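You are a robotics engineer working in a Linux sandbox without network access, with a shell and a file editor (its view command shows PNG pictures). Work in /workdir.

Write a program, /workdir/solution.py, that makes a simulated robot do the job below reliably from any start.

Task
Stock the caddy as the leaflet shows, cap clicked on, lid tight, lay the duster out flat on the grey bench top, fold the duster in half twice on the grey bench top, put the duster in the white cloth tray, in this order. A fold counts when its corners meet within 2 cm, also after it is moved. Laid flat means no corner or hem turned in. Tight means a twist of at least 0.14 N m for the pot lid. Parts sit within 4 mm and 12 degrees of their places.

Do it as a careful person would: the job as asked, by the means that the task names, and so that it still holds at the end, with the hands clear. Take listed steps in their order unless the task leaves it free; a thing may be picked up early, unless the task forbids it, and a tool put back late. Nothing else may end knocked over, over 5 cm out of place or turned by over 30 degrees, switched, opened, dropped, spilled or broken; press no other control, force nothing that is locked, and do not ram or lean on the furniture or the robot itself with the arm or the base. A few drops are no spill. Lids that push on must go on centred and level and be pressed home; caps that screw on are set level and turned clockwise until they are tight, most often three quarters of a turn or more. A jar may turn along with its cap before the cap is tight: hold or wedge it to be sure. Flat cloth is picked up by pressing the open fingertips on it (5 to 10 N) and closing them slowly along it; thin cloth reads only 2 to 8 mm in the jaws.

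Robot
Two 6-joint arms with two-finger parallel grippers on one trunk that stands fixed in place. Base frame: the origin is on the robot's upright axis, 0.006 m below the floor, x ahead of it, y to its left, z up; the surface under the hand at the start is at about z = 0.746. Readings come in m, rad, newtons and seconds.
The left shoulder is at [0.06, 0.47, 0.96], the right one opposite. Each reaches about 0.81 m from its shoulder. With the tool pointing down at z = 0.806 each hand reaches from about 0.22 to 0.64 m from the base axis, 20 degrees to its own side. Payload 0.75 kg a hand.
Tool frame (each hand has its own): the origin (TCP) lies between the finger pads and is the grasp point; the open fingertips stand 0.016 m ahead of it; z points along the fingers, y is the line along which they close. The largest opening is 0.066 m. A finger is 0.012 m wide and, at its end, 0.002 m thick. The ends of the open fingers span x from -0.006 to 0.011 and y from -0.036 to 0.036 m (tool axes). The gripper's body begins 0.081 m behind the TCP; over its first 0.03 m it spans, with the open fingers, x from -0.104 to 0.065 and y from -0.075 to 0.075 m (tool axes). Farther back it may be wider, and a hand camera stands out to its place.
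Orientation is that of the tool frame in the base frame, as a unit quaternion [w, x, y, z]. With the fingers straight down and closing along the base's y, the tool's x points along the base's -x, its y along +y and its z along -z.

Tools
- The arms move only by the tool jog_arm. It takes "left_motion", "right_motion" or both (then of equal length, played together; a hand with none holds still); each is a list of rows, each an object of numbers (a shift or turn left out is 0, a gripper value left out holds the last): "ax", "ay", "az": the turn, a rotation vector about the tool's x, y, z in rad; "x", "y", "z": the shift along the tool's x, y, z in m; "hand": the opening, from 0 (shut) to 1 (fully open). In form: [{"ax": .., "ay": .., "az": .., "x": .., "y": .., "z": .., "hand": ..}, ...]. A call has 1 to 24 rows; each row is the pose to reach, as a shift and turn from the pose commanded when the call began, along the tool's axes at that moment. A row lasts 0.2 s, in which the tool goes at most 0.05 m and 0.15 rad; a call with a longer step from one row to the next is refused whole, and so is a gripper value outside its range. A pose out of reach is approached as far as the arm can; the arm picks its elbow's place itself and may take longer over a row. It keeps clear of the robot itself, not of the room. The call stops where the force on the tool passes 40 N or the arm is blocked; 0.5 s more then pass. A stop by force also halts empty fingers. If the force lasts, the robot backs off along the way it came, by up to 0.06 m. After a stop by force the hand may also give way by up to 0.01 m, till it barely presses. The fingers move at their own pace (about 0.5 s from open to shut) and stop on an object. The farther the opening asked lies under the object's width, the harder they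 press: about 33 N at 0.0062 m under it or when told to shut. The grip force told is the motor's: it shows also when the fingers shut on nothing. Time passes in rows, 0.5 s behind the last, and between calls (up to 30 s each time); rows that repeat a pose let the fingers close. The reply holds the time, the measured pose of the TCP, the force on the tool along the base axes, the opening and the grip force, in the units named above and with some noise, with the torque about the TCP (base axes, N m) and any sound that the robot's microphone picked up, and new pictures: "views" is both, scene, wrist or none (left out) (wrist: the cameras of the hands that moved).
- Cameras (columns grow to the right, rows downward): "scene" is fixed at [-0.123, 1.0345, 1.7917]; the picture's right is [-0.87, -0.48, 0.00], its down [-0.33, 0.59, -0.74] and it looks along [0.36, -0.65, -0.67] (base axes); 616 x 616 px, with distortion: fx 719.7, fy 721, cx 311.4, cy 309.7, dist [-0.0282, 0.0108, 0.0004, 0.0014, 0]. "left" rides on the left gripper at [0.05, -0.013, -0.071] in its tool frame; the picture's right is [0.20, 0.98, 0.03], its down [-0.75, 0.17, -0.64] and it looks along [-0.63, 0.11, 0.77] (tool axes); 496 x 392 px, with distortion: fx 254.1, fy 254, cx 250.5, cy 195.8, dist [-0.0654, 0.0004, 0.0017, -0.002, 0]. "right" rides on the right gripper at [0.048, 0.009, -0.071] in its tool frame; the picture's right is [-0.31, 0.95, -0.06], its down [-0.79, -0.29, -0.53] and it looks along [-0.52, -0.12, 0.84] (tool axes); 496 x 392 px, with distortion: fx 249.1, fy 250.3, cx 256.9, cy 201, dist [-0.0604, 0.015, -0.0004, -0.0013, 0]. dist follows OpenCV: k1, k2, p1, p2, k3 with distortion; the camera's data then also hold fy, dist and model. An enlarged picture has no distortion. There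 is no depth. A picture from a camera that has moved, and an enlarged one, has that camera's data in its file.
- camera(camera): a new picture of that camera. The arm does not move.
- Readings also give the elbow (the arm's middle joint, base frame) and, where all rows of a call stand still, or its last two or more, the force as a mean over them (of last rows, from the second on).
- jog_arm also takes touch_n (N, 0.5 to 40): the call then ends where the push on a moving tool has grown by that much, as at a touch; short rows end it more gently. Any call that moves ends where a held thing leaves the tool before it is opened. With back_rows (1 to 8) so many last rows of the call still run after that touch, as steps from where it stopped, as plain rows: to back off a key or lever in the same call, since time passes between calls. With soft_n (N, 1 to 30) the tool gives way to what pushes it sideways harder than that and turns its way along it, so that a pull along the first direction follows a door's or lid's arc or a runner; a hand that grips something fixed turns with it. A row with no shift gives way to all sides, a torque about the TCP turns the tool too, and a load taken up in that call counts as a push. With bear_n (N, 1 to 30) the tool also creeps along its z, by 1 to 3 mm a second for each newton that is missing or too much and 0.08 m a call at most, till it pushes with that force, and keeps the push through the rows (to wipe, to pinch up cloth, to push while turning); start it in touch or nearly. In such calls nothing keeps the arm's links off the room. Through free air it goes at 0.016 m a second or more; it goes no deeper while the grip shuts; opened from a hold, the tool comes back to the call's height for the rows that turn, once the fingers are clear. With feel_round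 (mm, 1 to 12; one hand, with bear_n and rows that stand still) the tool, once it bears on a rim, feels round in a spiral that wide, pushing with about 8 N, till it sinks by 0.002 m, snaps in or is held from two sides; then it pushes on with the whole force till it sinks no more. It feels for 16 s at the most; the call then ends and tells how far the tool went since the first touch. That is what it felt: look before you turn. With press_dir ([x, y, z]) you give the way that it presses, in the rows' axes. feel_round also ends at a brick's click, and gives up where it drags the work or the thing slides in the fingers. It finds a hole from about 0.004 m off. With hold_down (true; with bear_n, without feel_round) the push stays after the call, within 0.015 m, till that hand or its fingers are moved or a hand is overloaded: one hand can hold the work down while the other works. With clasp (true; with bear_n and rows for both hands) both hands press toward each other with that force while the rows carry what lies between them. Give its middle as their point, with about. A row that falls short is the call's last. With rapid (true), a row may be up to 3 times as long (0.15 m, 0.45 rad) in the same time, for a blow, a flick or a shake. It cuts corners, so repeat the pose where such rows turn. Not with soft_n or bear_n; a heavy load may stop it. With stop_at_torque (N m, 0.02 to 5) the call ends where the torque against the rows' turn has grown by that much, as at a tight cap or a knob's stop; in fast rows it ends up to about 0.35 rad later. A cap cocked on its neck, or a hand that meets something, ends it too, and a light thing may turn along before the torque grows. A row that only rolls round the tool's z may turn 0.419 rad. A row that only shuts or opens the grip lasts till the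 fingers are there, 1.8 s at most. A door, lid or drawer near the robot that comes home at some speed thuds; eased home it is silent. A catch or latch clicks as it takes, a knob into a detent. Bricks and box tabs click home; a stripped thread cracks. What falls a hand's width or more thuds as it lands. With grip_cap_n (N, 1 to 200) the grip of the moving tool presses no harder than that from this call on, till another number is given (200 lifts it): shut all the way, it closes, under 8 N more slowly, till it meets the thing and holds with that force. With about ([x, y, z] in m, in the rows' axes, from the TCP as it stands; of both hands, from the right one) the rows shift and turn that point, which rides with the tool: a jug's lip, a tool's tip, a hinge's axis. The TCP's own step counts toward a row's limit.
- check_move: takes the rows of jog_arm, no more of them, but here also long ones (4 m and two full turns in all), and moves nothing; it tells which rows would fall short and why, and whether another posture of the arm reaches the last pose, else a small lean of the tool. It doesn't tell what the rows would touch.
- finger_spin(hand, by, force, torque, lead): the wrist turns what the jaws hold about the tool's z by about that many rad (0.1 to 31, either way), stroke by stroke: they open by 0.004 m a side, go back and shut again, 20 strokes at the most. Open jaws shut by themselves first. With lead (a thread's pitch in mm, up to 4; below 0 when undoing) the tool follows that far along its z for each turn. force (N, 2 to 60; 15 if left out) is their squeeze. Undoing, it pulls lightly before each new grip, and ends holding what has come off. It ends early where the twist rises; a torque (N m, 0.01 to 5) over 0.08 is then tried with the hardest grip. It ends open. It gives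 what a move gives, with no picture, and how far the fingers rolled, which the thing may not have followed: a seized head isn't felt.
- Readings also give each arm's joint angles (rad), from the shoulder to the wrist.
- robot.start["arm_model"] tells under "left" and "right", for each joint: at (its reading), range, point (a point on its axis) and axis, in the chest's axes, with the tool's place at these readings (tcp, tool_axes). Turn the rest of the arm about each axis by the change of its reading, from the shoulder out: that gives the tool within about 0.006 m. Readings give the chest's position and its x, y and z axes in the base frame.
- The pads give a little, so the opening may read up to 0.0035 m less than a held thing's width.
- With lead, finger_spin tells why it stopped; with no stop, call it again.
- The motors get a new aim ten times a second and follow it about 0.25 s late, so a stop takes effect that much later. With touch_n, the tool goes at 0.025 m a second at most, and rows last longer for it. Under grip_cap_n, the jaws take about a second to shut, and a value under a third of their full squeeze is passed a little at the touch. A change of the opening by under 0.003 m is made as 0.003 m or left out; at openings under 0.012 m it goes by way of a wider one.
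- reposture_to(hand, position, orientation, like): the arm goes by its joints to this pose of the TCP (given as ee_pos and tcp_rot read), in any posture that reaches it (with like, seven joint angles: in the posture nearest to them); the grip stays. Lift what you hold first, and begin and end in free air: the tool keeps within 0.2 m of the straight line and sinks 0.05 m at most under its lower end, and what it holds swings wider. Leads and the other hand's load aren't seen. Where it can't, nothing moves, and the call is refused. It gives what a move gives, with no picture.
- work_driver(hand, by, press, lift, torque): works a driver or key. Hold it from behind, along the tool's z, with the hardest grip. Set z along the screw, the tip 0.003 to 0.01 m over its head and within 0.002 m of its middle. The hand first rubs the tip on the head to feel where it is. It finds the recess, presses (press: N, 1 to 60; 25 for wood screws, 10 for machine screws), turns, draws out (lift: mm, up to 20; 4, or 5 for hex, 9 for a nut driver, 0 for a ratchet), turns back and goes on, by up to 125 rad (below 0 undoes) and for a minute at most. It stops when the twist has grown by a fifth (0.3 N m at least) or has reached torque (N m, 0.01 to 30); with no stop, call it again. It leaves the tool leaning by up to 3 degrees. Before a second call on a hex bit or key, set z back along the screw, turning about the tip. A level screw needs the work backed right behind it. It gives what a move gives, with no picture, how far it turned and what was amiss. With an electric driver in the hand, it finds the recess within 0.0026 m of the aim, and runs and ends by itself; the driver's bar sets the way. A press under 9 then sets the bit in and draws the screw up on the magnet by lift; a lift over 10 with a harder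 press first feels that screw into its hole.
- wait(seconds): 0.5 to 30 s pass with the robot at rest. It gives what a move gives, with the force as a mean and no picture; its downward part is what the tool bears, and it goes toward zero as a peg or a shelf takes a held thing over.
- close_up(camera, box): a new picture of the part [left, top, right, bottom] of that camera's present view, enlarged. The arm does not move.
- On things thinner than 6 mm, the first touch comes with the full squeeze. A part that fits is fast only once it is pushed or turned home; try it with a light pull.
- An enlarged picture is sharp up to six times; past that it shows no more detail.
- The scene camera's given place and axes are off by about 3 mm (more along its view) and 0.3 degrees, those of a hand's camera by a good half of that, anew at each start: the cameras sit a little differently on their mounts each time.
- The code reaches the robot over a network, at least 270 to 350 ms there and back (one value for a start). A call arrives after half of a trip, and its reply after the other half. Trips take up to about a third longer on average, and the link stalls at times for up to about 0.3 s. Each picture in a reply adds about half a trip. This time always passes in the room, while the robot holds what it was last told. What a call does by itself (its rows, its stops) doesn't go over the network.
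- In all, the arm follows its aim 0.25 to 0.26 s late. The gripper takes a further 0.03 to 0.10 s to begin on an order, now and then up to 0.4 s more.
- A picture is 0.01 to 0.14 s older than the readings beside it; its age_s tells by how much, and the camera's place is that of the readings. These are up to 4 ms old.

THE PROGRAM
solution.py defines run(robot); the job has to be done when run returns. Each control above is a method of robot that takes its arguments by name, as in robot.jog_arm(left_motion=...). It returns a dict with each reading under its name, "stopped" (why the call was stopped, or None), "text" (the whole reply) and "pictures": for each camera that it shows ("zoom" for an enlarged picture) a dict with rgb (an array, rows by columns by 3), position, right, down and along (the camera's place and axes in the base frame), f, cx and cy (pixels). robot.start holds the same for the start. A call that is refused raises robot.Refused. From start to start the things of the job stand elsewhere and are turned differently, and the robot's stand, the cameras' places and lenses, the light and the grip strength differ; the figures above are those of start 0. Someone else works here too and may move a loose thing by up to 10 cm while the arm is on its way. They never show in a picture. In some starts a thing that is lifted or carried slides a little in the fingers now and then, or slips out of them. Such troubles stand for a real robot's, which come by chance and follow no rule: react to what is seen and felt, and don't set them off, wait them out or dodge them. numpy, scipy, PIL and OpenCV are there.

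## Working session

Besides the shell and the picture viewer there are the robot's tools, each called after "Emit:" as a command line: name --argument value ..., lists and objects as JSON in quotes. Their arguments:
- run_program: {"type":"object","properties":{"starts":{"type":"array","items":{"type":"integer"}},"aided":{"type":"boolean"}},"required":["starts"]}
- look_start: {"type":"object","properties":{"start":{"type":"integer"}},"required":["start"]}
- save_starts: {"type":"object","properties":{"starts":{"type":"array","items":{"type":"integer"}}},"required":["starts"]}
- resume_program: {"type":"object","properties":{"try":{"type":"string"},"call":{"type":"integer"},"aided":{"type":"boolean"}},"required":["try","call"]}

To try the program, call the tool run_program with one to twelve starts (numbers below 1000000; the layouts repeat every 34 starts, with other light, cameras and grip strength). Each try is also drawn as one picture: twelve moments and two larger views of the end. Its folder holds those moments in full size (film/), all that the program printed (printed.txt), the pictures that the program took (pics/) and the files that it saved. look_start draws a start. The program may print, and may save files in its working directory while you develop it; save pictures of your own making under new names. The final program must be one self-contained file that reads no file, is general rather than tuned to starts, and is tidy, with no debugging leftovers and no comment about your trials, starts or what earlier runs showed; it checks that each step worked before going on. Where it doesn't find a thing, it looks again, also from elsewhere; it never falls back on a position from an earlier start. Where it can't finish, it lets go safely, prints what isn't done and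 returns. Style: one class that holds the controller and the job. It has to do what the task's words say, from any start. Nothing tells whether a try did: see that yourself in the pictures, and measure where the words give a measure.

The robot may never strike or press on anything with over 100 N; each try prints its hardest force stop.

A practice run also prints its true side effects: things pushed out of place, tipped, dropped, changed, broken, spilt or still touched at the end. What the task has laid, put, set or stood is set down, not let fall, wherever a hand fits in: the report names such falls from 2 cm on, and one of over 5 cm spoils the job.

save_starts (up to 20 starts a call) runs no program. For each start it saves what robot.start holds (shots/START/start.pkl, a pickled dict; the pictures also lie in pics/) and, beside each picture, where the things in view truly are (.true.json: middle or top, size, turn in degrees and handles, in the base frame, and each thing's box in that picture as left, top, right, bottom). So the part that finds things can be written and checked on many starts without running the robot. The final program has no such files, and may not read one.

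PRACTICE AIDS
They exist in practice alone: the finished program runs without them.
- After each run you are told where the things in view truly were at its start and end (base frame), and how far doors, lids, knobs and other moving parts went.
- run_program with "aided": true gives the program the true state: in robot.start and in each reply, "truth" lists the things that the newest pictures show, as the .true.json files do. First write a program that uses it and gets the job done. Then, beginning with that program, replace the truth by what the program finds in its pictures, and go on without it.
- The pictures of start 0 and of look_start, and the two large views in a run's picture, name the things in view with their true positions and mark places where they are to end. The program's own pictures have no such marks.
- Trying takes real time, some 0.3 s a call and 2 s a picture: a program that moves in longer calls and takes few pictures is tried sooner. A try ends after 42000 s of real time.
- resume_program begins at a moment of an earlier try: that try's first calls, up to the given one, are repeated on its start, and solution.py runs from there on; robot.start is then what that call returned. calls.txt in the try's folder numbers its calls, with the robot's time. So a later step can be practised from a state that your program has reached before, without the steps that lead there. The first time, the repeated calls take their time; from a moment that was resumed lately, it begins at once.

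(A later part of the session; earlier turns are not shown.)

```bash
cd /workdir && python dev/show.py confirm go route hand_gap travel resting_posture follow; ls runs/126_start108/pics | sed -n 30,60p | tr '\n' ' '; cat tmp/show.py; sed -n '/MARK site/,$p' runs/126_start107/notes.txt | cut -c1-200 | head -30
```

```text
    def confirm(self, name, camera, guess, doubt=0.02):
        """Look closely where a thing is thought to stand; gives how well it fits, and its pose."""
        view = self.look(camera, self.extent(name, guess, doubt))
        found = self.guesses(name, view, level_grid(guess[:3, 3], doubt, 0.002 if name in BANDS else 0.005).reshape(-1, 3))
        if not found:
            return 0.0, guess
        small = name in BANDS
        frame, shares, _ = fit_pose([view], outline_of(name), found[0][1], [0, 0, 0.1 * (not small), 0.01, 0.01, 0],
                                    (0.004, 0.002, 0.001) if small else (0.012, 0.007, 0.004))
        self.note('confirm', name, camera, found[0][0], shares[0], frame[:3, 3] * 1000, np.degrees(bearing(frame[:, 0])), self.miss(name, frame))  #D
        self.draw(view, outline_of(name), frame, name)  #D
        return (shares[0] if small else found[0][0]), frame
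    def go(self, goals, widths):
        """Take one or both arms to some postures; where they would meet, one waits or both swing outward."""
        routes, options = {hand: np.array([self.q[hand], *self.route(hand, q)]) for hand, q in goals.items()}, []
        wanted = min(0.03, self.hand_gap({}) - 0.002, self.hand_gap(goals) - 0.002)
        for outward, delay in itertools.product((0.0, 0.12, 0.25), (0, 4, -4, 10, -10, 24, -24)):
            paths = {}
            for hand, route in routes.items():
                swung = route - outward * np.outer(np.sin(np.linspace(0, np.pi, len(route))), np.eye(6)[0])
                clear = outward and min(self.clearance(hand, q, skip=("duster",)) for q in swung) > 0.005
                paths[hand] = [*[route[0]] * int(SENSE[hand] * delay), *(swung if clear else route)[1:]]
            options.append((min(self.hand_gap({hand: path[:row + 1][-1] for hand, path in paths.items()})
                                for row in range(max(map(len, paths.values())))), paths))
            if options[-1][0] >= wanted:
                break
        if outward or delay: self.note('   go', outward, delay, options[0][0], options[-1][0])  #D
        self.follow(max(options, key=lambda option: option[0])[1], widths)
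    def route(self, hand, goal):
        """A joint path to a posture: straight if that is clear, else by way of raised ones."""
        start = self.q[hand]
        wanted = min(0.04, 0.8 * self.clearance(hand, start), 0.8 * self.clearance(hand, goal))

        def raised(q, height, drawn):
            tool = self.tool(hand, q)
            back = unit(flat(SHOULDER[hand] - tool[:3, 3])) * drawn
            lifted = shifted(tool, max(0.0, self.level + height - tool[2, 3]) * UP + back)
            return np.clip(self.posture(hand, lifted), JOINT_LOW, JOINT_HIGH)

        detours = [[]] + [[raised(start, height, 0.0), raised((start + goal) / 2, height, drawn),
                           raised(goal, height, 0.0)] for drawn in (0.0, 0.12) for height in (0.2, 0.28, 0.36)]
        options = []
        for detour in detours:
            stops = [start, *detour, goal]
            path = [q for a, b in zip(stops, stops[1:]) if np.abs(a - b).max() > 0.003
                    for q in self.joint_path(hand, a, b)] or [goal]
            options.append((min(self.clearance(hand, q) for q in path), path))
            if options[-1][0] >= wanted:
                break
        return max(options, key=lambda option: option[0])[1]
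    def hand_gap(self, postures):
        """How near the hands and forearms come to each other."""
        points = hand_points(0.03)[hand_points(0.03)[:, 2] < -0.05]
        left, right = (np.vstack([carry(self.tool(hand, q), points), self.arm_spine(hand, q)[7:14, :3]])
                       for hand, q in {**self.q, **postures}.items())
        girth = np.r_[np.zeros(len(points)), np.full(7, 0.05)]
        return (length(left[:, None] - right) - girth[:, None] - girth).min()
    def travel(self, hand, goal, width=None):
        path = self.route(hand, goal)
        self.make_room(hand, path)
        self.follow({hand: path}, {hand: width})
    def resting_posture(self, hand, points=None, away_from=None):
        """A raised posture near the present one that hides little and leaves room for the other arm."""
        options = []
        for inward, reach in itertools.product(np.arange(-1.75, 0.6, 0.25), (0.22, 0.34, 0.46)):
            way = SENSE[hand] * inward
            q = backward(hand, pose(pointing_down(way), SHOULDER[hand] + reach * heading(way) + 0.11 * UP))
            cost = 0.02 * np.abs(q - self.q[hand])[:3].sum()
            if points is not None:
                cost += self.hidden(hand, q, points)
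            if away_from is not None:
                spine = self.arm_spine(hand, q)
                cost += 20 * max(0.0, 0.2 - (length(spine[:, None, :3] - away_from).min(1) - spine[:, 3]).min())
            options.append((cost, q))
        return min(options, key=lambda option: option[0])[1]
    def follow(self, paths, widths=None, touching=False, **options):
        """Move one or both arms along joint paths; in free air, learn how far they sag."""
        if any(q[1] > JOINT_HIGH[1] + 0.1 or q[2] < JOINT_LOW[2] - 0.2 for path in paths.values() for q in path):
            raise RuntimeError("a way leads out of reach")
        reply = self.play({hand: self.lead(hand, path) for hand, path in paths.items()}, widths, **options)
        if reply["stopped"] or "meet the other arm" in reply["text"]:
            raise RuntimeError(reply["stopped"] or "the arms are in each other's way")
        if reply["whole"] and not touching:
            for hand in paths:
                sag = self.q[hand] - self.aim[hand] + self.going[hand] * FRICTION_LAG
                self.sag[hand] = sag - 0.5 * np.clip(sag - self.sag[hand], -0.005, 0.005)
                if (np.abs(sag - GRAVITY_LAG) > 0.025 + 2 * GRAVITY_LAG).any():
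                    self.note('RESYNC', hand, sag * 1000)  #D
                    self.aim[hand], self.sag[hand] = self.aim[hand] + sag - GRAVITY_LAG, GRAVITY_LAG
016_zoom.png 017_zoom.json 017_zoom.png 018_zoom.json 018_zoom.png 022_right.json 022_right.png 023_zoom.json 023_zoom.png 024_zoom.json 024_zoom.png 026_right.json 026_right.png 028_zoom.json 028_zoom.png 029_zoom.json 029_zoom.png 032_zoom.json 032_zoom.png 034_zoom.json 034_zoom.png 037_zoom.json 037_zoom.png 039_zoom.json 039_zoom.png 042_zoom.json 042_zoom.png 046_left.json 046_left.png 048_zoom.json 048_zoom.png """show.py COLS W item... ; item = RUN:N (view of call N), RUN:fN (fit pictures of call N), or a file"""
from dev.util import *
cols,w=int(sys.argv[1]),int(sys.argv[2]);ims=[];C={}
for a in sys.argv[3:]:
    if ':' not in a: L=[cv2.imread(a)]
    else:
        run,ns=a.split(':');L=[]
        for n in ns.split(','):
            if n[0]=='f': L+=[cv2.imread(f) for f in sorted(glob.glob(f'runs/{run}/fit_{int(n[1:]):03d}_*'))]
            else:
                V=C.setdefault(run,None) or views(run);C[run]=V;k=max(k for k in V if k<=int(n));L.append(bgr(load(V[k])['image']))
    for im in L:
        s=w/max(im.shape[:2]);im=cv2.resize(im,None,fx=s,fy=s,interpolation=cv2.INTER_AREA);cv2.putText(im,a[-22:],(3,12),0,.4,(255,255,255));ims.append(im)
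H=max(i.shape[0] for i in ims);ims=[np.pad(i,((0,H-i.shape[0]),(0,w-i.shape[1]),(0,0))) for i in ims]
while len(ims)%cols: ims.append(ims[0]*0)
cv2.imwrite('tmp/o.png',np.vstack([np.hstack(ims[i:i+cols]) for i in range(0,len(ims),cols)]))
[460 904.6] MARK site real 1528 cpu 43
[464 916.6] cloth area 0.32 sides [198. 149. 186. 189.] dent 27 | (0.32, 62) [[352, -127, 1], [393, -233, 3], [542, -139, 1], [463, -42, 1]] ('GAP', [139, 176, 113, 125, 190, 203])
[464 916.6] MARK seen real 1540 cpu 43
[464 916.6] PULL right [ 0.36 -0.14] [-0.03  0.25] False
[466 922.0] aim right [1.88 1.25] 0.9296
[470 933.9]    >> jog_arm None | right hand out of reach, approached as far as the arm can: row 5 (row 5: the arm would meet the other arm; short by 0.005 m and 0.0 rad)
[470 933.9] FAILED fold_duster the arms are in each other's way
[474 939.2]    >> jog_arm None | right hand out of reach, approached as far as the arm can: row 1 (row 1: the arm would meet the other arm; short by 0.029 m and 0.035 rad)
[474 939.2] FAILED fold_duster the arms are in each other's way
[478 944.5]    >> jog_arm None | right hand out of reach, approached as far as the arm can: row 1 (row 1: the arm would meet the other arm; short by 0.031 m and 0.035 rad)
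[478 944.5] FAILED fold_duster the arms are in each other's way
[482 949.8]    >> jog_arm None | right hand out of reach, approached as far as the arm can: row 1 (row 1: the arm would meet the other arm; short by 0.031 m and 0.035 rad)
[482 949.8] FAILED fold_duster the arms are in each other's way
[486 955.0]    >> jog_arm None | right hand out of reach, approached as far as the arm can: row 1 (row 1: the arm would meet the other arm; short by 0.029 m and 0.035 rad)
[486 955.0] FAILED fold_duster the arms are in each other's way
[490 960.4]    >> jog_arm None | right hand out of reach, approached as far as the arm can: row 1 (row 1: the arm would meet the other arm; short by 0.028 m and 0.035 rad)
[490 960.4] FAILED fold_duster the arms are in each other's way
[494 965.5]    >> jog_arm None | right hand out of reach, approached as far as the arm can: row 1 (row 1: the arm would meet the other arm; short by 0.029 m and 0.035 rad)
[494 965.5] FAILED fold_duster the arms are in each other's way
[498 970.5]    >> jog_arm None | right hand out of reach, approached as far as the arm can: row 1 (row 1: the arm would meet the other arm; short by 0.029 m and 0.035 rad)
[498 970.5] FAILED fold_duster the arms are in each other's way
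[502 975.7]    >> jog_arm None | right hand out of reach, approached as far as the arm can: row 1 (row 1: the arm would meet the other arm; short by 0.029 m and 0.035 rad)
[502 975.7] FAILED fold_duster the arms are in each other's way
[506 980.9]    >> jog_arm None | right hand out of reach, approached as far as the arm can: row 1 (row 1: the arm would meet the other arm; short by 0.029 m and 0.035 rad)
[506 980.9] FAILED fold_duster the arms are in each other's way
[510 986.0]    >> jog_arm None | right hand out of reach, approached as far as the arm can: row 1 (row 1: the arm would meet the other arm; short by 0.029 m and 0.035 rad)
[510 986.0] FAILED fold_duster the arms are in each other's way
[514 991.1]    >> jog_arm None | right hand out of reach, approached as far as the arm can: row 1 (row 1: the arm would meet the other arm; short by 0.029 m and 0.035 rad)
[514 991.1] FAILED fold_duster the arms are in each other's way
[514 991.1] Traceback (most recent call last):
```

```bash
cd /workdir && export PYTHONPATH=$PYTHONPATH:.; python dev/show.py make_room guesses look arm_spine hand_points clearance; cat dev/util.py; python - <<'EOF'
import pickle,numpy as np
np.set_printoptions(precision=3,suppress=True,linewidth=200)
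L=pickle.load(open('runs/126_start107/log.pkl','rb'))
for e in L:
    if 462<=e['n']<=478 and e['control']=='jog_arm': print(e['n'],list(e['args']),e['tool']['left'][:3,3],e['q']['left'],e['tool']['right'][:3,3],e['q']['right'])
EOF
python tmp/show.py 3 400 126_start108:82,93 $(ls runs/126_start107/film/* | tail -1)
```

```text
    def make_room(self, hand, postures, watch=None):
        """Take the other arm away if it is near these postures or hides the points to watch."""
        other = OTHER[hand]
        near = min(self.arm_gap({hand: q, other: self.q[other]}) for q in postures) < 0.04
        if near or (watch is not None and self.hidden(other, self.q[other], watch) > 0):
            spines = np.vstack([self.arm_spine(hand, q)[:, :3] for q in postures])
            self.follow({other: self.route(other, self.resting_posture(other, watch, spines))})
    def guesses(self, name, view, centres):
        """Likely poses of a thing that stands on the bench."""
        outline = outline_of(name)
        if name == "leaflet":
            probe = np.array([0.03, -0.13, 0.06])
        else:
            probe = self.extent(name, np.eye(4))[0, 2] * (0.32 if name in ("can", "oil") else 1.0) * UP
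            centres = centres[~self.on_leaflet(view, centres + probe) & (self.bench_margin(centres) > 0)]
            if name in BOXES and "duster" in self.place:
                centres = centres[length(centres - self.place["duster"][:3, 3]) > 0.13]
        colour = cv2.dilate(tint(view, outline(EX + UP)[0][2]), np.ones((3, 3) if name in BANDS else (25, 25)))
        front = RADIUS[name] * unit(flat(view["eye"] - centres)) if name in ("can", "oil") else 0.0
        centres = centres[sample(colour, project(view, centres + probe + front)) > 0.15]
        if name == "oil":
            unlike_cap = cv2.erode(np.maximum(view["hsv"][..., 2] - 0.3, 2 * view["hsv"][..., 1:].prod(-1)), np.ones((3, 3)))
            centres = centres[sample(unlike_cap, project(view, centres + 0.078 * UP)) < 0.3]
        if not len(centres):
            return []
        if name in BANDS:
            return likely_poses(view, outline, centres, [0.0], 0.003)
        if name == "leaflet":
            return likely_poses(view, outline, centres, np.arange(-2.5, -0.6, 0.1), 0.008)
        size = BOXES[name]
        grid = level_grid(centres.mean(0) + 0.8 * probe, np.abs(centres - centres.mean(0)).max() + size[0], 0.005)
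        chart = sample(np.minimum(tint(view, outline(UP)[0][2]), 1), project(view, grid))
        chart *= ~self.on_leaflet(view, grid.reshape(-1, 3)).reshape(chart.shape)
        allowed, found = np.zeros(chart.shape, bool), []
        allowed[tuple(np.round((centres - grid[0, 0])[:, 1::-1] / 0.005).astype(int).T)] = True
        for _ in range(3):
            score, top = match_pattern(chart, grid, lambda x, y: slab_pattern(x, y, size), 0.7 * max(size) + 0.02,
                                       np.arange(0, np.pi, 0.1), allowed)[0]
            found.append((score, shifted(top, -0.8 * probe)))
            chart *= length(grid - top[:3, 3]) > 0.7 * max(size)
        return found
    def look(self, camera, points=None, margin=6):
        """A new view of a camera: all of it, or enlarged on some points."""
        if points is None:
            picture = self.call("camera", camera=camera)["pictures"][camera]
        else:
            size = np.array(self.wide[camera]["rgb"].shape[1::-1])
            pixels = np.clip(self.wide_pixels(camera, points), 0, size)
            half = np.clip(np.ptp(pixels, axis=0) / 2 + margin, size / 12, size / 2 - 1)
            middle = np.clip((pixels.min(0) + pixels.max(0)) / 2, half, size - 1 - half)
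            box = [int(value) for value in np.r_[middle - half, middle + half]]
            picture = self.call("close_up", camera=camera, box=box)["pictures"]["zoom"]
        grey = self.grey[camera, points is not None]
        if camera == "scene":
            return make_view(picture, self.scene_frame, grey)
        tool = camera_pose(picture) @ inverse(self.told_mount[camera])
        self.q[camera] = self.sharpen(camera, self.q[camera], tool)
        return make_view(picture, self.camera_frame(camera), grey)
    def arm_spine(self, hand, q):
        """Points along an arm, with the radius that it has there."""
        elbow, tool = arm_frames(hand, q + self.zero[hand])
        wrist, body = carry(tool, [[0, 0, -HAND_LENGTH], [-0.02, 0, -0.1]])
        links = [(SHOULDER[hand] - 0.12 * UP, elbow, 0.06), (elbow, wrist, 0.055), (wrist, body, 0.09),
                 (body, tool[:3, 3], 0.045)]
        return np.vstack([np.c_[np.linspace(a, b, 7), np.full(7, radius)] for a, b, radius in links])
def hand_points(width):
    """Points on the hand's surface, in tool axes, at this opening."""
    sections = np.array([(-0.06, -0.026, 0.027, 0.007, 0.028), (-0.04, -0.026, 0.027, 0.007, 0.026),
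                         (-0.02, -0.017, 0.016, 0.004, 0.019), (-0.003, -0.009, 0.012, 0.0, 0.01),
                         (0.007, -0.005, 0.01, 0.0, 0.005), (TIP, 0.0, 0.007, 0.0, 0.002)])
    half = []
    for z in np.arange(TIP, -0.06, -0.0065):
        back, front, inner, outer = (np.interp(z, sections[:, 0], column) for column in sections.T[1:])
        half += [(x, width / 2 + outer, z) for x in np.linspace(back, front, int((front - back) / 0.008) + 2)]
        half += [(x, width / 2 + y, z) for x in (back, front) for y in (inner, (inner + outer) / 2)]
    half += itertools.product((-0.022, 0.0, 0.022), (0.0, 0.025, 0.05, 0.076), (-0.073, -0.098))
    half += itertools.product((0.045, 0.064), (0.0, 0.027), (-0.072, -0.09))
    half += [(x, y, z) for y in (0.0, 0.025) for x, z in
             [(-0.04, -0.086), (-0.07, -0.112), (-0.09, -0.103), (-0.106, -0.096), (-0.116, -0.118),
              (-0.075, -0.137), (-0.035, -0.17), (0.03, -0.17)]]
    return np.vstack([half, np.array(half) * [1, -1, 1]])
    def clearance(self, hand, q, width=OPENING, skip=(), load=None):
        """How near an arm and its load come to the robot's platform, the bench and the things on it."""
        tool = self.tool(hand, q)
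        points = carry(tool, hand_points(width))
        told = np.vstack([points, carry(forward(hand, q), hand_points(width))])
        platform = np.maximum(told[:, 0] - PLATFORM_EDGE, told[:, 2] - PLATFORM_TOP).min()
        load = load or self.held[hand]
        if load:
            points = np.vstack([points, carry(tool @ load[1], body_points(load[0]))])
            skip = (*skip, load[0])
        forearm = self.arm_spine(hand, q)[8:14]
        girth = np.r_[np.zeros(len(points)), np.full(len(forearm), 0.04)]
        points = np.vstack([points, forearm[:, :3]])
        gaps = [distance_to(name, frame, points) for name, frame in self.place.items() if name not in skip]
        if "bench" not in skip:
            gaps.append(points[:, 2] - self.level)
        return min((np.min(gaps, 0) - girth).min(), platform)
import sys,glob,json,pickle;sys.path[:0]=['/workdir/dev','/workdir/tmp']
from lib import *
from mont import mont
def views(run):
    """call number -> (view loader, log entry)"""
    run=sorted(glob.glob(f'/workdir/runs/{run}*'),key=len)[0];log=pickle.load(open(run+'/log.pkl','rb'))
    fs=sorted(glob.glob(run+'/pics/*.png'),key=lambda f:int(f.split('/')[-1].split('_')[0]));ls=[l for l in log if l['control'] in('camera','close_up')]
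    fs=fs[len(fs)-len(ls):]
    return {l['n']:(f,l) for f,l in zip(fs,ls)}
def load(e):
    f,l=e;p=json.load(open(f[:-3]+'json'));p['rgb']=cv2.imread(f)[...,::-1];return make_view(p,l['frame'],l['grey'])
def state(run,name=''):
    run=sorted(glob.glob(f'/workdir/runs/{run}*'),key=len)[0];f=sorted(glob.glob(f'{run}/state_*{name}.pkl'),key=lambda f:int(f.split('state_')[1].split('_')[0]))[-1]
    j=Dev.__new__(Dev);j.__dict__.update(pickle.load(open(f,'rb')));j.note=print;return j
def bgr(im): return (im*150).clip(0,255).astype(np.uint8)[...,::-1].copy()
def topdown(v,c,half=.25,cell=.001): return bgr(sample(v['image'],project(v,level_grid(np.array(c),half,cell)[::-1,::-1].transpose(1,0,2))))
462 ['left_motion', 'right_motion'] [0.341 0.06  1.073] [ 0.995  0.422  0.96   0.     1.602 -0.485] [ 0.513 -0.344  1.049] [ 0.245  0.321  1.18   0.038  1.576 -1.319]
465 ['right_motion'] [0.341 0.06  1.073] [ 0.995  0.422  0.96   0.     1.602 -0.485] [ 0.358 -0.172  0.885] [ 0.679  0.194  1.974  0.328  0.75  -1.066]
467 ['right_motion'] [0.341 0.06  1.073] [ 0.995  0.422  0.96   0.     1.602 -0.485] [ 0.357 -0.144  0.772] [ 0.735  0.495  1.97   0.449  0.461 -1.18 ]
468 ['right_motion'] [0.341 0.06  1.073] [ 0.995  0.422  0.96   0.     1.602 -0.485] [ 0.357 -0.144  0.759] [ 0.733  0.526  1.975  0.489  0.422 -1.22 ]
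469 ['right_motion'] [0.341 0.06  1.073] [ 0.995  0.422  0.96   0.     1.602 -0.485] [0.332 0.103 0.759] [ 1.093  1.04   0.913  0.171  0.88  -0.522]
470 ['right_motion'] [0.341 0.06  1.073] [ 0.995  0.422  0.96   0.     1.602 -0.485] [0.332 0.101 0.813] [ 1.094  0.955  0.89   0.157  0.998 -0.497]
472 ['left_motion'] [0.341 0.06  1.073] [ 0.995  0.422  0.96   0.     1.602 -0.485] [0.332 0.101 0.813] [ 1.094  0.955  0.89   0.157  1.    -0.497]
473 ['right_motion'] [0.341 0.06  1.073] [ 0.995  0.422  0.96   0.     1.602 -0.485] [0.332 0.101 0.814] [ 1.094  0.955  0.89   0.155  1.    -0.501]
474 ['right_motion'] [0.341 0.06  1.073] [ 0.995  0.422  0.96   0.     1.602 -0.485] [0.332 0.101 0.814] [ 1.094  0.955  0.89   0.155  1.    -0.501]
476 ['left_motion'] [0.341 0.06  1.073] [ 0.995  0.422  0.96   0.     1.602 -0.485] [0.332 0.101 0.814] [ 1.094  0.955  0.89   0.155  1.    -0.501]
477 ['right_motion'] [0.341 0.06  1.073] [ 0.995  0.422  0.96   0.     1.602 -0.485] [0.332 0.101 0.815] [ 1.094  0.953  0.888  0.159  1.004 -0.501]
478 ['right_motion'] [0.341 0.06  1.073] [ 0.995  0.422  0.96   0.     1.602 -0.485] [0.332 0.101 0.815] [ 1.094  0.953  0.888  0.159  1.004 -0.501]
```

View /workdir/tmp/o.png

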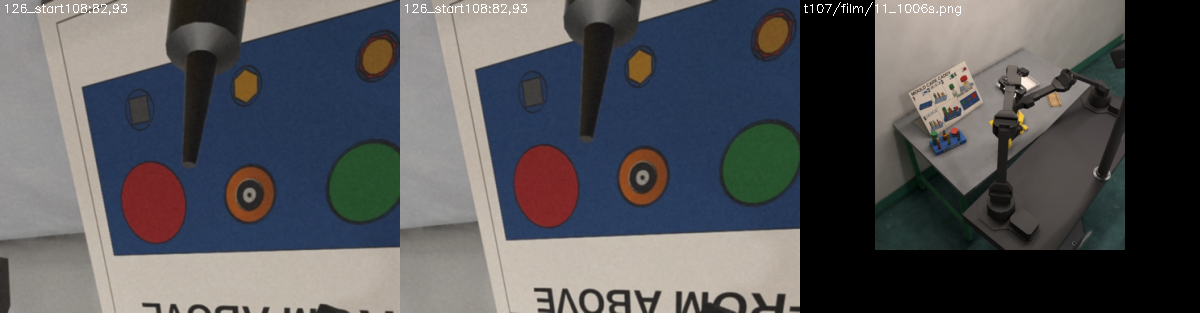

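```bash
cd /workdir && export PYTHONPATH=$PYTHONPATH:.; for a in "102 446 465" "105 441 459" "106 457 468" "109 473 494" "109 526 556" "112 449 464" "112 513 548"; do set -- $a; echo "== $1"; bash tmp/f.sh 126_start$1 $2 $3 | grep -v ' hem \|MARK\|grips\| aim \|cloth area' | cut -c1-175; done
```

```text
== 102
[446 869.3] go 0.12 -4 0.0086 0.0518
[453 884.8] pinch left 0.036 4.5 0.0026 [ 2.2 -1.4 1.3] [-0.72 -1.02 3.27] [449.77 51.69] lean 0.0
[453 884.8] pinch right 0.036 4.5 0.0 [-0.1 0.3 0.3] [0.36 0.16 2.81] [290.37 -48.8 ] lean 0.0
[458 893.8] pinch right 0.042 6.5 0.0 [ 2.8 5.9 -3.2] [ 0.98 -0.07 2.43] [290.37 -48.8 ] lean 0.035
[463 902.9] pinch right 0.048 8.5 0.0 [-1.3 -3.8 0.6] [ 1.97 -0.92 2.98] [290.37 -48.8 ] lean 0.035
[464 904.8] FAILED fold_duster the duster slipped out of the fingers

== 105
[448 840.2] pinch left 0.036 4.5 0.0022 [ 3. -4.2 -1.8] [-1.15 -0.45 2.46] [329.31 75.64] lean 0.0
[448 840.2] pinch right 0.036 4.5 0.0022 [3.1 3.7 6.9] [1.08 1.86 3.48] [ 360.04 -116.12] lean 0.14
[449 840.2] SNAP pinched [[319, 80, 0], [342, -120, 9], [536, -63, 0], [556, 74, 0]] [0.0022, 0.0022] [2, 3]
[451 846.8] span 0.195 0.1946 [ 8. -5.7 3.7] [7.6 2.4 1.4]
[452 848.4] span 0.21 0.2093 [ 8.5 -5.4 3.4] [5.7 2.5 1.6]
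[453 849.9] span 0.225 0.2248 [ 8.8 -5.5 4.2] [5.7 3.2 0.8]
[454 851.3] span 0.24 0.2389 [ 9.6 -5.3 3.9] [6.7 3.5 1.4]
[455 852.8] span 0.255 0.2552 [ 8. -5.3 2.4] [7.2 2.7 1.1]
[456 854.2] span 0.27 0.2686 [ 8.2 -5.2 4.2] [6. 3.6 1.7]
[457 855.6] span 0.285 0.2803 [ 8.2 -5.5 2.6] [ 1.4 1.7 -1.3]
[458 857.5] >> jog_arm stopped in row 3 (left hand): the held thing left the tool; the commanded pose is now the measured one | 
[458 857.5] FAILED fold_duster stopped in row 3 (left hand): the held thing left the tool; the commanded pose is now the measured one

== 106
[464 867.0] pinch left 0.036 4.5 0.0019 [-4.6 6. 2.7] [-2.53 -0.48 4.05] [338.76 1.88] lean 0.0
[464 867.0] pinch right 0.036 4.5 0.0037 [ 3. -0.1 7.4] [ 3.28 -1.97 3.83] [ 397.21 -256.16] lean 0.28
[465 867.0] SNAP pinched [[340, -2, 1], [425, -262, 1], [560, -240, 8], [506, 96, 2]] [0.0019, 0.0037] [4, 3]
[466 871.3] >> jog_arm stopped in row 11 (left hand): the held thing left the tool; the commanded pose is now the measured one | 
[467 875.1] FAILED fold_duster stopped in row 11 (left hand): the held thing left the tool; the commanded pose is now the measured one

== 109
[480 876.0] pinch left 0.036 4.5 0.0 [-4.2 6.4 2.8] [-0.95 -1.02 2.76] [378.87 19.63] lean 0.14
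[480 876.0] pinch right 0.036 4.5 0.0025 [ 3.4 1.5 -3.4] [1.25 2.1 4.67] [ 393.85 -197.06] lean 0.0
[485 884.5] pinch left 0.042 6.5 0.0 [-1.2 2.5 1.5] [0.05 1.17 3.57] [378.87 19.63] lean 0.1443
[490 893.8] pinch left 0.048 8.5 0.0022 [-2. 2.1 0.6] [0.28 1.24 3.72] [378.87 19.63] lean 0.1443
[491 893.8] SNAP pinched [[367, 20, 1], [388, -207, 1], [606, -145, 1], [589, 72, 1]] [0.0022, 0.0025] [3, 4]
[492 896.9] >> jog_arm stopped in row 9 (left hand): the held thing left the tool; the commanded pose is now the measured one | 
[493 899.9] FAILED fold_duster stopped in row 9 (left hand): the held thing left the tool; the commanded pose is now the measured one

== 109
[533 977.7] pinch left 0.036 4.5 0.0 [ 5.2 -2.4 1.5] [3.71 3.54 4.73] [589.63 79.24] lean 0.42
[533 977.7] pinch right 0.036 4.5 0.0029 [ 3.2 7.3 -1.1] [-2.88 0.01 2.05] [320.9 54.81] lean 0.14
[538 986.2] pinch left 0.042 6.5 0.0009 [ 5.4 -3.9 -2. ] [-1.69 -1.82 5.43] [589.63 79.24] lean 0.4214
[539 986.2] SNAP pinched [[314, -181, 1], [651, -137, 8], [592, 96, 1], [308, 56, 1]] [0.0009, 0.003] [5, 2]
[542 995.3] span 0.2697 0.2709 [ 3.9 -3.2 2.6] [2. 2. 0.8]
[543 997.2] span 0.2847 0.2868 [ 3.8 -2.6 1.3] [8. 2.2 2.4]
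[544 998.9] span 0.2997 0.3 [ 4.1 -2.9 0.6] [7.1 0.9 1.4]
[545 1000.6] span 0.31 0.3101 [ 8.5 -6.3 3.9] [8.1 1.6 1.7]
[546 1000.6] SNAP hanging [[565, -275, 129], [543, -179, 1], [514, -182, 72], [520, -230, 353]] [0.0009, 0.0023] [354, 361]
[546 1000.6] LAY 0.272 False
[549 1005.7] SNAP flung [[634, -286, 7], [565, -178, 1], [625, -131, 1], [512, -227, 133]] [0.0009, 0.0023] [145, 142]
[551 1011.8] SNAP down [[584, -288, 8], [531, -176, 1], [620, -152, 7], [364, -252, 1]] [0.0009, 0.0023] [10, 5]

== 112
[456 887.9] pinch left 0.036 4.5 0.0002 [ 3.5 -5.1 -1.1] [-0.94 -0.06 3.33] [351.29 99.1 ] lean 0.14
[456 887.9] pinch right 0.036 4.5 0.0026 [-1.7 -0.9 0.9] [ 0.51 -0.02 2.89] [ 353.65 -106.81] lean 0.0
[461 896.8] pinch left 0.042 6.5 0.0019 [-3.6 2.8 0.9] [-0.35 -0.75 3.6 ] [351.29 99.1 ] lean 0.1443
[462 896.8] SNAP pinched [[273, 111, 2], [358, -120, 1], [539, -33, 1], [527, 91, 1]] [0.0019, 0.0026] [3, 2]
[463 901.9] FAILED fold_duster the duster slipped out of the fingers

== 112
[520 1005.5] pinch left 0.036 4.5 0.0031 [ 1. -3.4 8.6] [-5.33 -6.37 8.05] [361.16 -83.43] lean 0.84
[520 1005.5] pinch right 0.036 4.5 0.0 [-1.9 -2.1 1.9] [-0.04 -0.35 2.63] [ 389.92 -142.52] lean 0.14
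[525 1014.5] pinch right 0.042 6.5 0.0012 [-0.4 -0.7 -0.2] [-0.04 -1.38 2.8 ] [ 389.92 -142.52] lean 0.1443
[526 1014.5] SNAP pinched [[436, -128, 1], [364, -84, 1], [432, -145, 1], [551, -126, 1]] [0.0031, 0.0012] [8, 2]
[528 1021.2] span 0.195 0.1945 [ 4.4 -3. -0.4] [9. 4. 2.8]
[529 1022.7] span 0.21 0.2086 [ 5.4 -2. -0.2] [8.6 4.8 3.1]
[530 1024.2] span 0.225 0.2246 [ 5.4 -2. -0.9] [7.9 3.3 2.3]
[531 1025.7] span 0.24 0.2402 [ 5.2 -1.9 -0.4] [4.1 2.4 1.3]
[532 1027.1] span 0.255 0.2543 [ 4.7 -2.2 0.1] [8.3 4.6 3. ]
[533 1028.6] span 0.27 0.2694 [ 5. -1.9 -0.7] [6.5 1.7 0.9]
[534 1030.1] span 0.285 0.2853 [ 5.9 -2.3 -0.2] [7.9 3.6 2.9]
[535 1031.5] span 0.3 0.2998 [ 5.3 -2.2 -1.3] [7.5 3.3 2.7]
[536 1033.1] span 0.31 0.3113 [ 4.6 -1.4 -0.8] [7.2 3.4 2.8]
[537 1033.1] SNAP hanging [[411, 152, 49], [463, 151, 323], [438, 212, 199], [529, 100, 1]] [0.0029, 0.001] [361, 358]
[537 1033.1] LAY 0.272 True
[540 1038.0] SNAP flung [[421, 120, 1], [447, 150, 98], [428, 161, 28], [530, 95, 1]] [0.0029, 0.001] [134, 131]
[540 1038.0] less hanging left 0.09 0.08 0.85 0.1214
[540 1038.0] less hanging left 0.025 0.055 0.5 0.2143
[540 1038.0] less hanging left 0.002 0.028 0.1 0.0
[543 1045.8] SNAP down [[407, 122, 1], [332, 130, 1], [378, 130, 14], [530, 98, 1]] [0.0029, 0.001] [8, 4]
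```

```bash
cd /workdir && export PYTHONPATH=$PYTHONPATH:.; cat > tmp/t20.py <<'EOF'
import glob,re,numpy as np,collections
for g in ('096*','117*','126*'):
    c=collections.Counter()
    for r in sorted(glob.glob('runs/'+g)):
        s=''
        for l in open(r+'/notes.txt'):
            m=re.search(r'pinch (\w+) (0.036|0.042|0.048) (4.5|6.5|8.5) ([\d.]+)',l)
            if m: ok=float(m[4])>.0013;c[m[2],ok]+=1;s+=m[1][0].upper() if ok else m[1][0]
            if 'SNAP pinched' in l: s+=' '
            if 'FAILED fold' in l: s+='X '
        print(r[5:],s)
    print(sorted(c.items()))
EOF
python tmp/t20.py; python tmp/show.py 4 400 126_start102:f446 126_start105:f441 126_start106:f457 126_start109:f473,f526 126_start112:f449 126_start105:449 126_start106:465 126_start109:491,539 126_start112:462
```

```text
096_start34 LR rL LR RL RL lRllX RL LR LR RL 
096_start36 LR LR LR rLrrX lRlL RL LR RL RL LR RL lRL LR LR RL 
096_start39 LR LR RL RL RL RL LR LrrR RL 
096_start40 X LR LR LR RL LR RL RL LR lRlL LR 
096_start44 X X X X LR RL LR LR X RL LR RlL LR LR LR 
096_start46 
096_start47 X X X X LR LR RL LrrR RL LR RL RL RL 
096_start48 X LR RL LR LR RL rLrR RL X LR RL LR RL LR RL RL 
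096_start55 lRL X RL LR RL RL RL RL LR RL LR LR LR RL 
096_start56 X X X X LrrR lRL RL RL RL RL RL RL RL RL RL 
096_start57 LR RL rLR LR RL LR lRL X LR LR 
096_start58 X LR rLR LR RL X X X X X X X X X X X 
[(('0.036', False), 16), (('0.036', True), 212), (('0.042', False), 8), (('0.042', True), 7), (('0.048', False), 2), (('0.048', True), 6)]
117_start101 lRL X X X X X X 
117_start69 LR RL LR RL X LR RL X LR LR 
117_start70 
117_start76 LR 
117_start80 LR RL 
117_start81 LR LrR RL RL RL RL 
117_start84 LR LR rLrR LR 
117_start86 LR rLR X LR lrlrLR 
117_start89 lRL RL 
117_start92 LR RL 
117_start93 LR X RL LR RL 
117_start98 LR LR 
[(('0.036', False), 7), (('0.036', True), 65), (('0.042', False), 3), (('0.042', True), 4), (('0.048', True), 3)]
126_start102 LrrrX LR RL LR 
126_start103 lRL RL 
126_start104 LR LR LR LR 
126_start105 LR X LR RL LR 
126_start106 RL lRL LR X LR 
126_start107 X X X X X X X X X X X X 
126_start108 
126_start109 lRlL X LR lRl 
126_start110 LR LR LR 
126_start111 LrR 
126_start112 lRL X X X Lrr 
126_start113 LR lRL rLR 
[(('0.036', False), 10), (('0.036', True), 50), (('0.042', False), 4), (('0.042', True), 6), (('0.048', False), 1), (('0.048', True), 1)]
```

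View /workdir/tmp/o.png

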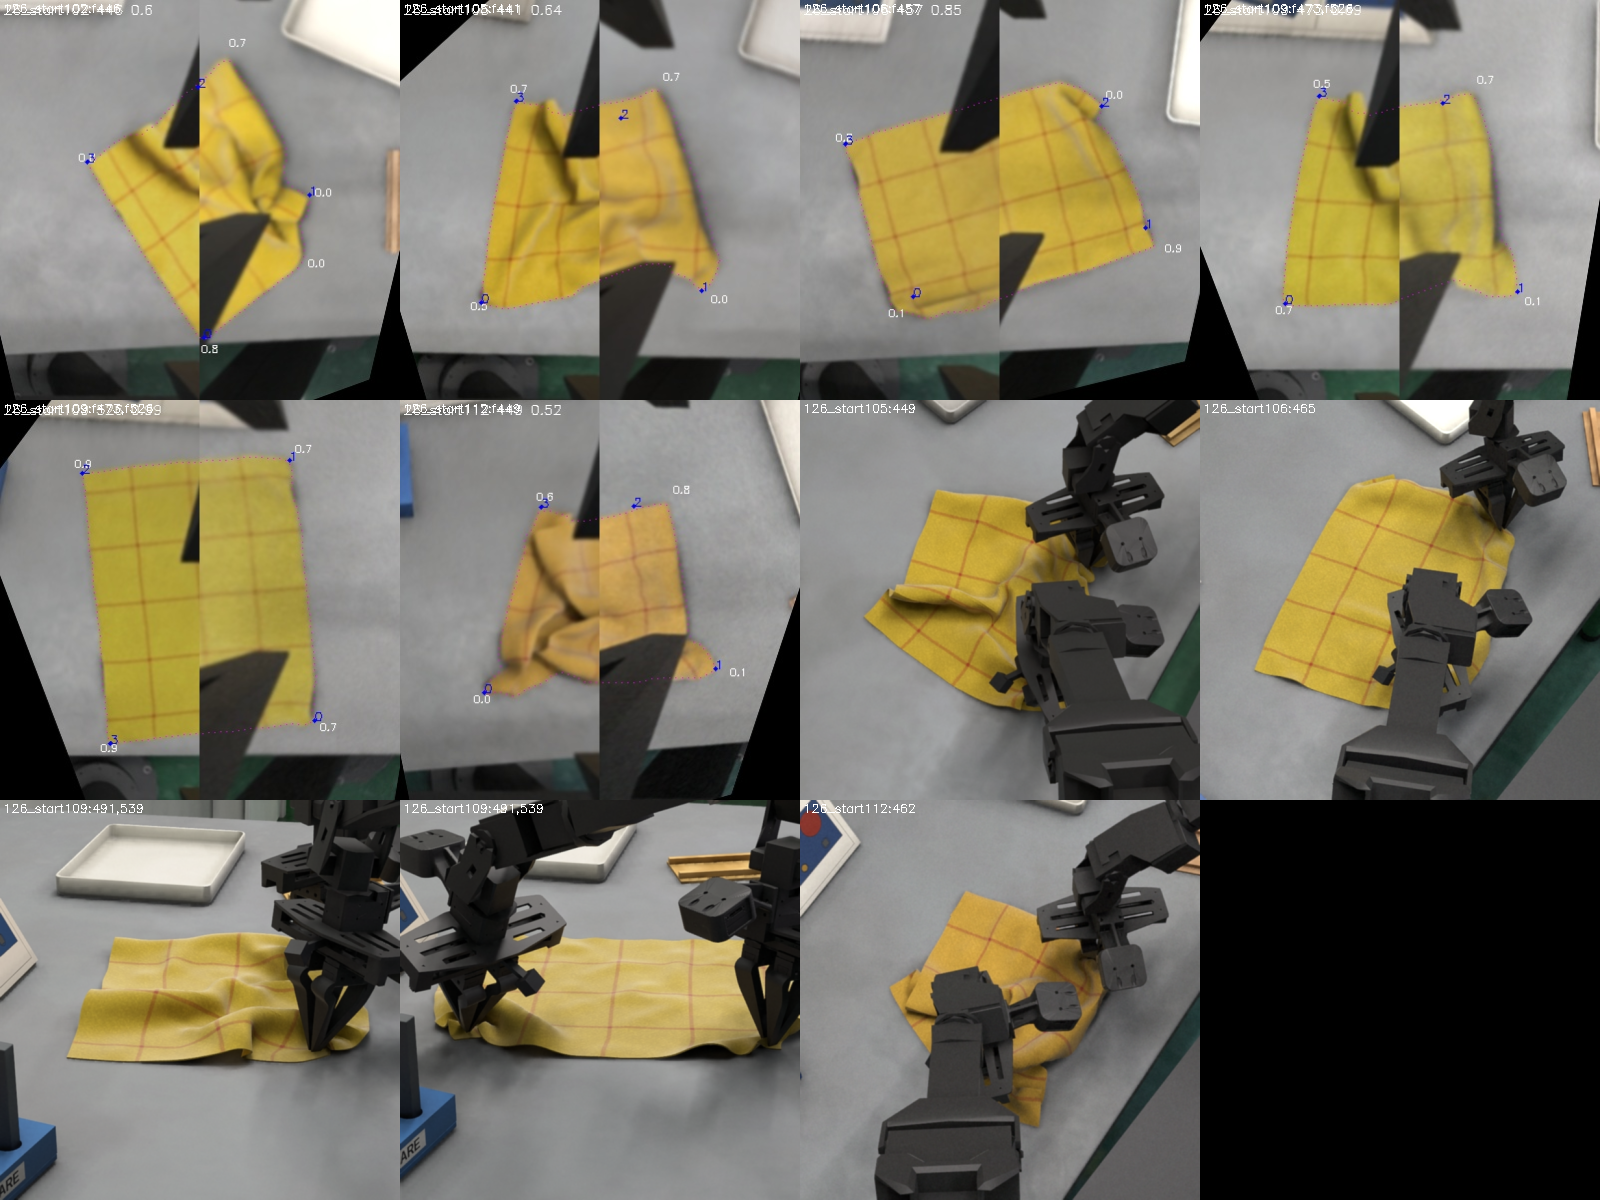

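```bash
cd /workdir && export PYTHONPATH=$PYTHONPATH:.; cat > tmp/t21.py <<'EOF'
import glob,re,numpy as np,collections
for g in ('117*','126*'):
    for r in sorted(glob.glob('runs/'+g)):
        s='';cur=[]
        for l in open(r+'/notes.txt'):
            m=re.search(r' span ([\d.]+) ([\d.]+)',l)
            if m: cur.append((float(m[1]),float(m[2])))
            elif cur: s+='%d:'%(cur[-1][1]*1000)+','.join('%d'%round((a-b)*1000) for a,b in cur[-4:])+('X' if 'left the' in l or 'FAILED' in l else '')+'  ';cur=[]
        if s: print(r[5:],s)
EOF
python tmp/t21.py; grep -h 'PULL' runs/126_start109/notes.txt runs/126_start112/notes.txt runs/126_start105/notes.txt runs/126_start106/notes.txt; python tmp/show.py 5 320 126_start109:f559,f568,f577,f586,f595 126_start112:f472,f499,f513,f551,f560 126_start105:f470,f479,f488,f509,f533 126_start106:f478,f487,f496,f505,f532
```

```text
117_start69 269:0,0,6,15  254:0,0,8  289:2,1,3,11  304:0,-1,1,5  249:2,0,5,12  242:-1,0,9  246:-3,0,6,17  
117_start76 294:1,1,3,11  
117_start80 270:2,1,5,15  301:0,0,5,9  
117_start81 299:0,4,8,10  302:2,1,7,8  299:0,2,8,11  298:2,1,2,10  305:0,-2,-1,5  300:1,1,4,10  
117_start84 284:0,3,9,20  295:0,1,3,11  305:0,-2,3,5  153:41  
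117_start86 302:-2,0,5,7  228:-1,-2,1,11  234:-4,-5,-4,5  
117_start89 301:1,2,5,9  305:-1,-2,3,5  
117_start92 306:-4,-3,1,4  304:-4,-2,-1,6  
117_start93 251:0,6,12,18X  241:-4,-4,-3,5  286:-3,-2,7  294:-6,-5,-3,5  
117_start98 225:0,1,5,15  277:4,-2,0,7  
126_start102 213:-3,2,12  227:-2,-1,4,12  300:-2,-1,5,10  
126_start103 303:2,2,1,7  304:2,2,6,6  
126_start104 250:1,1,4,14  302:2,3,7,8  300:1,0,3,9  288:3,1,9  
126_start105 280:1,0,1,5X  217:-1,-1,7  295:-3,-4,5  
126_start106 243:1,2,8,17  299:0,2,8,10  277:-4,-5,-3,8  
126_start109 213:-1,2,12  310:-1,-2,0,0  
126_start110 262:-1,-1,0,8  298:-3,3,8,12  288:2,2,5,14  
126_start111 305:-2,-1,1,4  
126_start112 311:1,0,0,-1  
126_start113 270:4,8,8,15  210:2,4,15  291:1,1,2,11  
[455 826.5] PULL right [ 0.45 -0.1 ] [-0.11  0.15] False
[464 845.9] PULL right [ 0.42 -0.15] [-0.05 -0.08] False
[559 1024.9] PULL right [ 0.57 -0.27] [-0.01  0.06] False
[568 1041.5] PULL right [ 0.57 -0.22] [-0.    0.01] False
[577 1057.2] PULL right [ 0.57 -0.22] [-0.   -0.01] False
[586 1073.1] PULL right [ 0.57 -0.23] [ 0.   -0.02] True
[430 831.6] PULL right [ 0.42 -0.1 ] [-0.11  0.22] False
[439 852.5] PULL right [ 0.32 -0.02] [ 0.02 -0.14] False
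[472 921.2] PULL left [0.51 0.02] [0.   0.13] False
[481 934.5] PULL left [ 0.52 -0.  ] [-0.    0.15] False
[490 947.5] PULL right [ 0.56 -0.08] [-0.02 -0.08] False
[499 964.5] PULL right [ 0.54 -0.15] [ 0.   -0.02] True
[551 1058.0] PULL left [0.49 0.2 ] [ 0.02 -0.06] False
[423 788.6] PULL left [ 0.45 -0.02] [-0.12  0.13] False
[432 808.0] PULL right [ 0.37 -0.05] [-0.04 -0.12] False
[470 879.8] PULL left [ 0.51 -0.1 ] [0.01 0.21] False
[479 900.1] PULL right [ 0.56 -0.03] [-0.03 -0.15] False
[372 691.1] PULL right [ 0.39 -0.09] [-0.08  0.1 ] False
[382 712.8] PULL right [ 0.41 -0.15] [-0.01 -0.11] False
[391 730.5] PULL right [ 0.31 -0.08] [0.   0.11] False
[478 890.9] PULL right [ 0.49 -0.07] [0.02 0.14] False
[487 910.2] PULL right [ 0.57 -0.14] [ 0.02 -0.06] False
[496 928.7] PULL right [0.57 0.02] [-0.06  0.07] False
```

View /workdir/tmp/o.png

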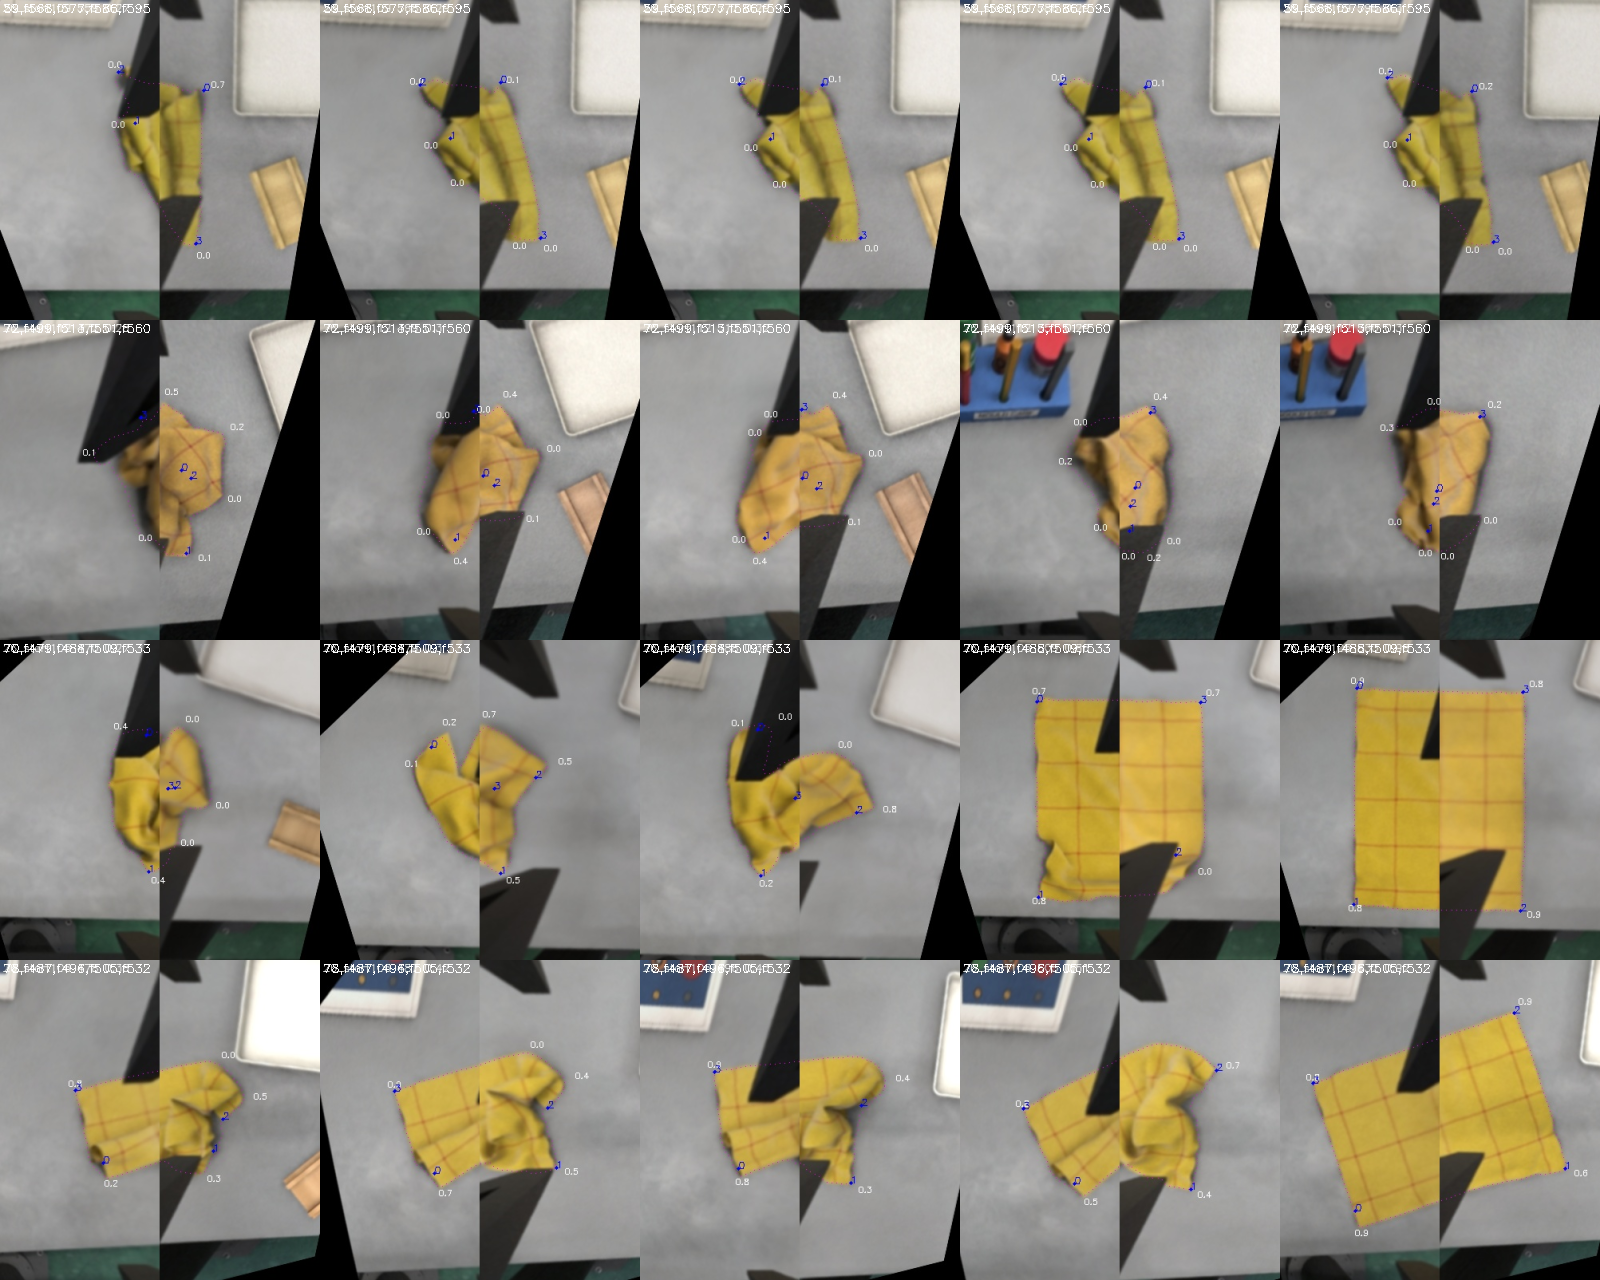

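```bash
cd /workdir && export PYTHONPATH=$PYTHONPATH:.; grep -H 'cloth area' runs/126*/notes.txt | sed -e 's/runs\///' -e 's/\/notes.txt//' | awk '{ if ($5>0.9) print }' | cut -c1-190 | sed -e 's/cloth area//' -e 's/\. / /g' | sed -e 's/\[\[.*//' -e 's/ [0-9.]*\]  */ /' -e 's/start//'; python tmp/show.py 4 400 126_start102:f545 126_start104:f489,f513,f536 126_start105:f557 126_start106:f532 126_start110:f684 126_start113:f520
```

```text
126_102:[496 0.977 sides [331 279 361 273.] dent 9 | (0.95, 21) 
126_102:[521 0.964 sides [354 275 334 279.] dent 33 | (0.94, 23) 
126_102:[545 0.999 sides [355 277 358 273.] dent 17 | (0.98, 17) 
126_103:[477 0.962 sides [357 280 354 245.] dent 8 | (0.95, 14) 
126_103:[502 1.004 sides [354 275 359 274.] dent 8 | (0.99, 8) 
126_104:[489 0.953 sides [358 269 328 273.] dent 11 | (0.95, 29) 
126_104:[513 0.957 sides [357 270 332 272.] dent 9 | (0.96, 30) 
126_104:[536 0.96 sides [356 271 332 272.] dent 11 | (0.96, 30) 
126_105:[533 1.005 sides [355 277 354 275.] dent 5 | (0.98, 9) 
126_105:[557 0.986 sides [349 275 357 270.] dent 6 | (0.98, 11) 
126_106:[532 0.927 sides [354 263 355 246.] dent 7 | (0.92, 13) 
126_109:[526 0.994 sides [356 278 351 272.] dent 10 | (0.99, 11) 
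126_110:[659 0.902 sides [340 253 320 281.] dent 11 | (0.89, 27) 
126_110:[684 0.984 sides [350 275 358 267.] dent 7 | (0.97, 14) 
126_110:[708 1.007 sides [356 277 358 272.] dent 5 | (1.0, 12) 
126_111:[433 0.993 sides [354 270 357 276.] dent 11 | (0.98, 12) 
126_113:[520 1.0 sides [353 275 359 273.] dent 7 | (0.99, 13) 
```

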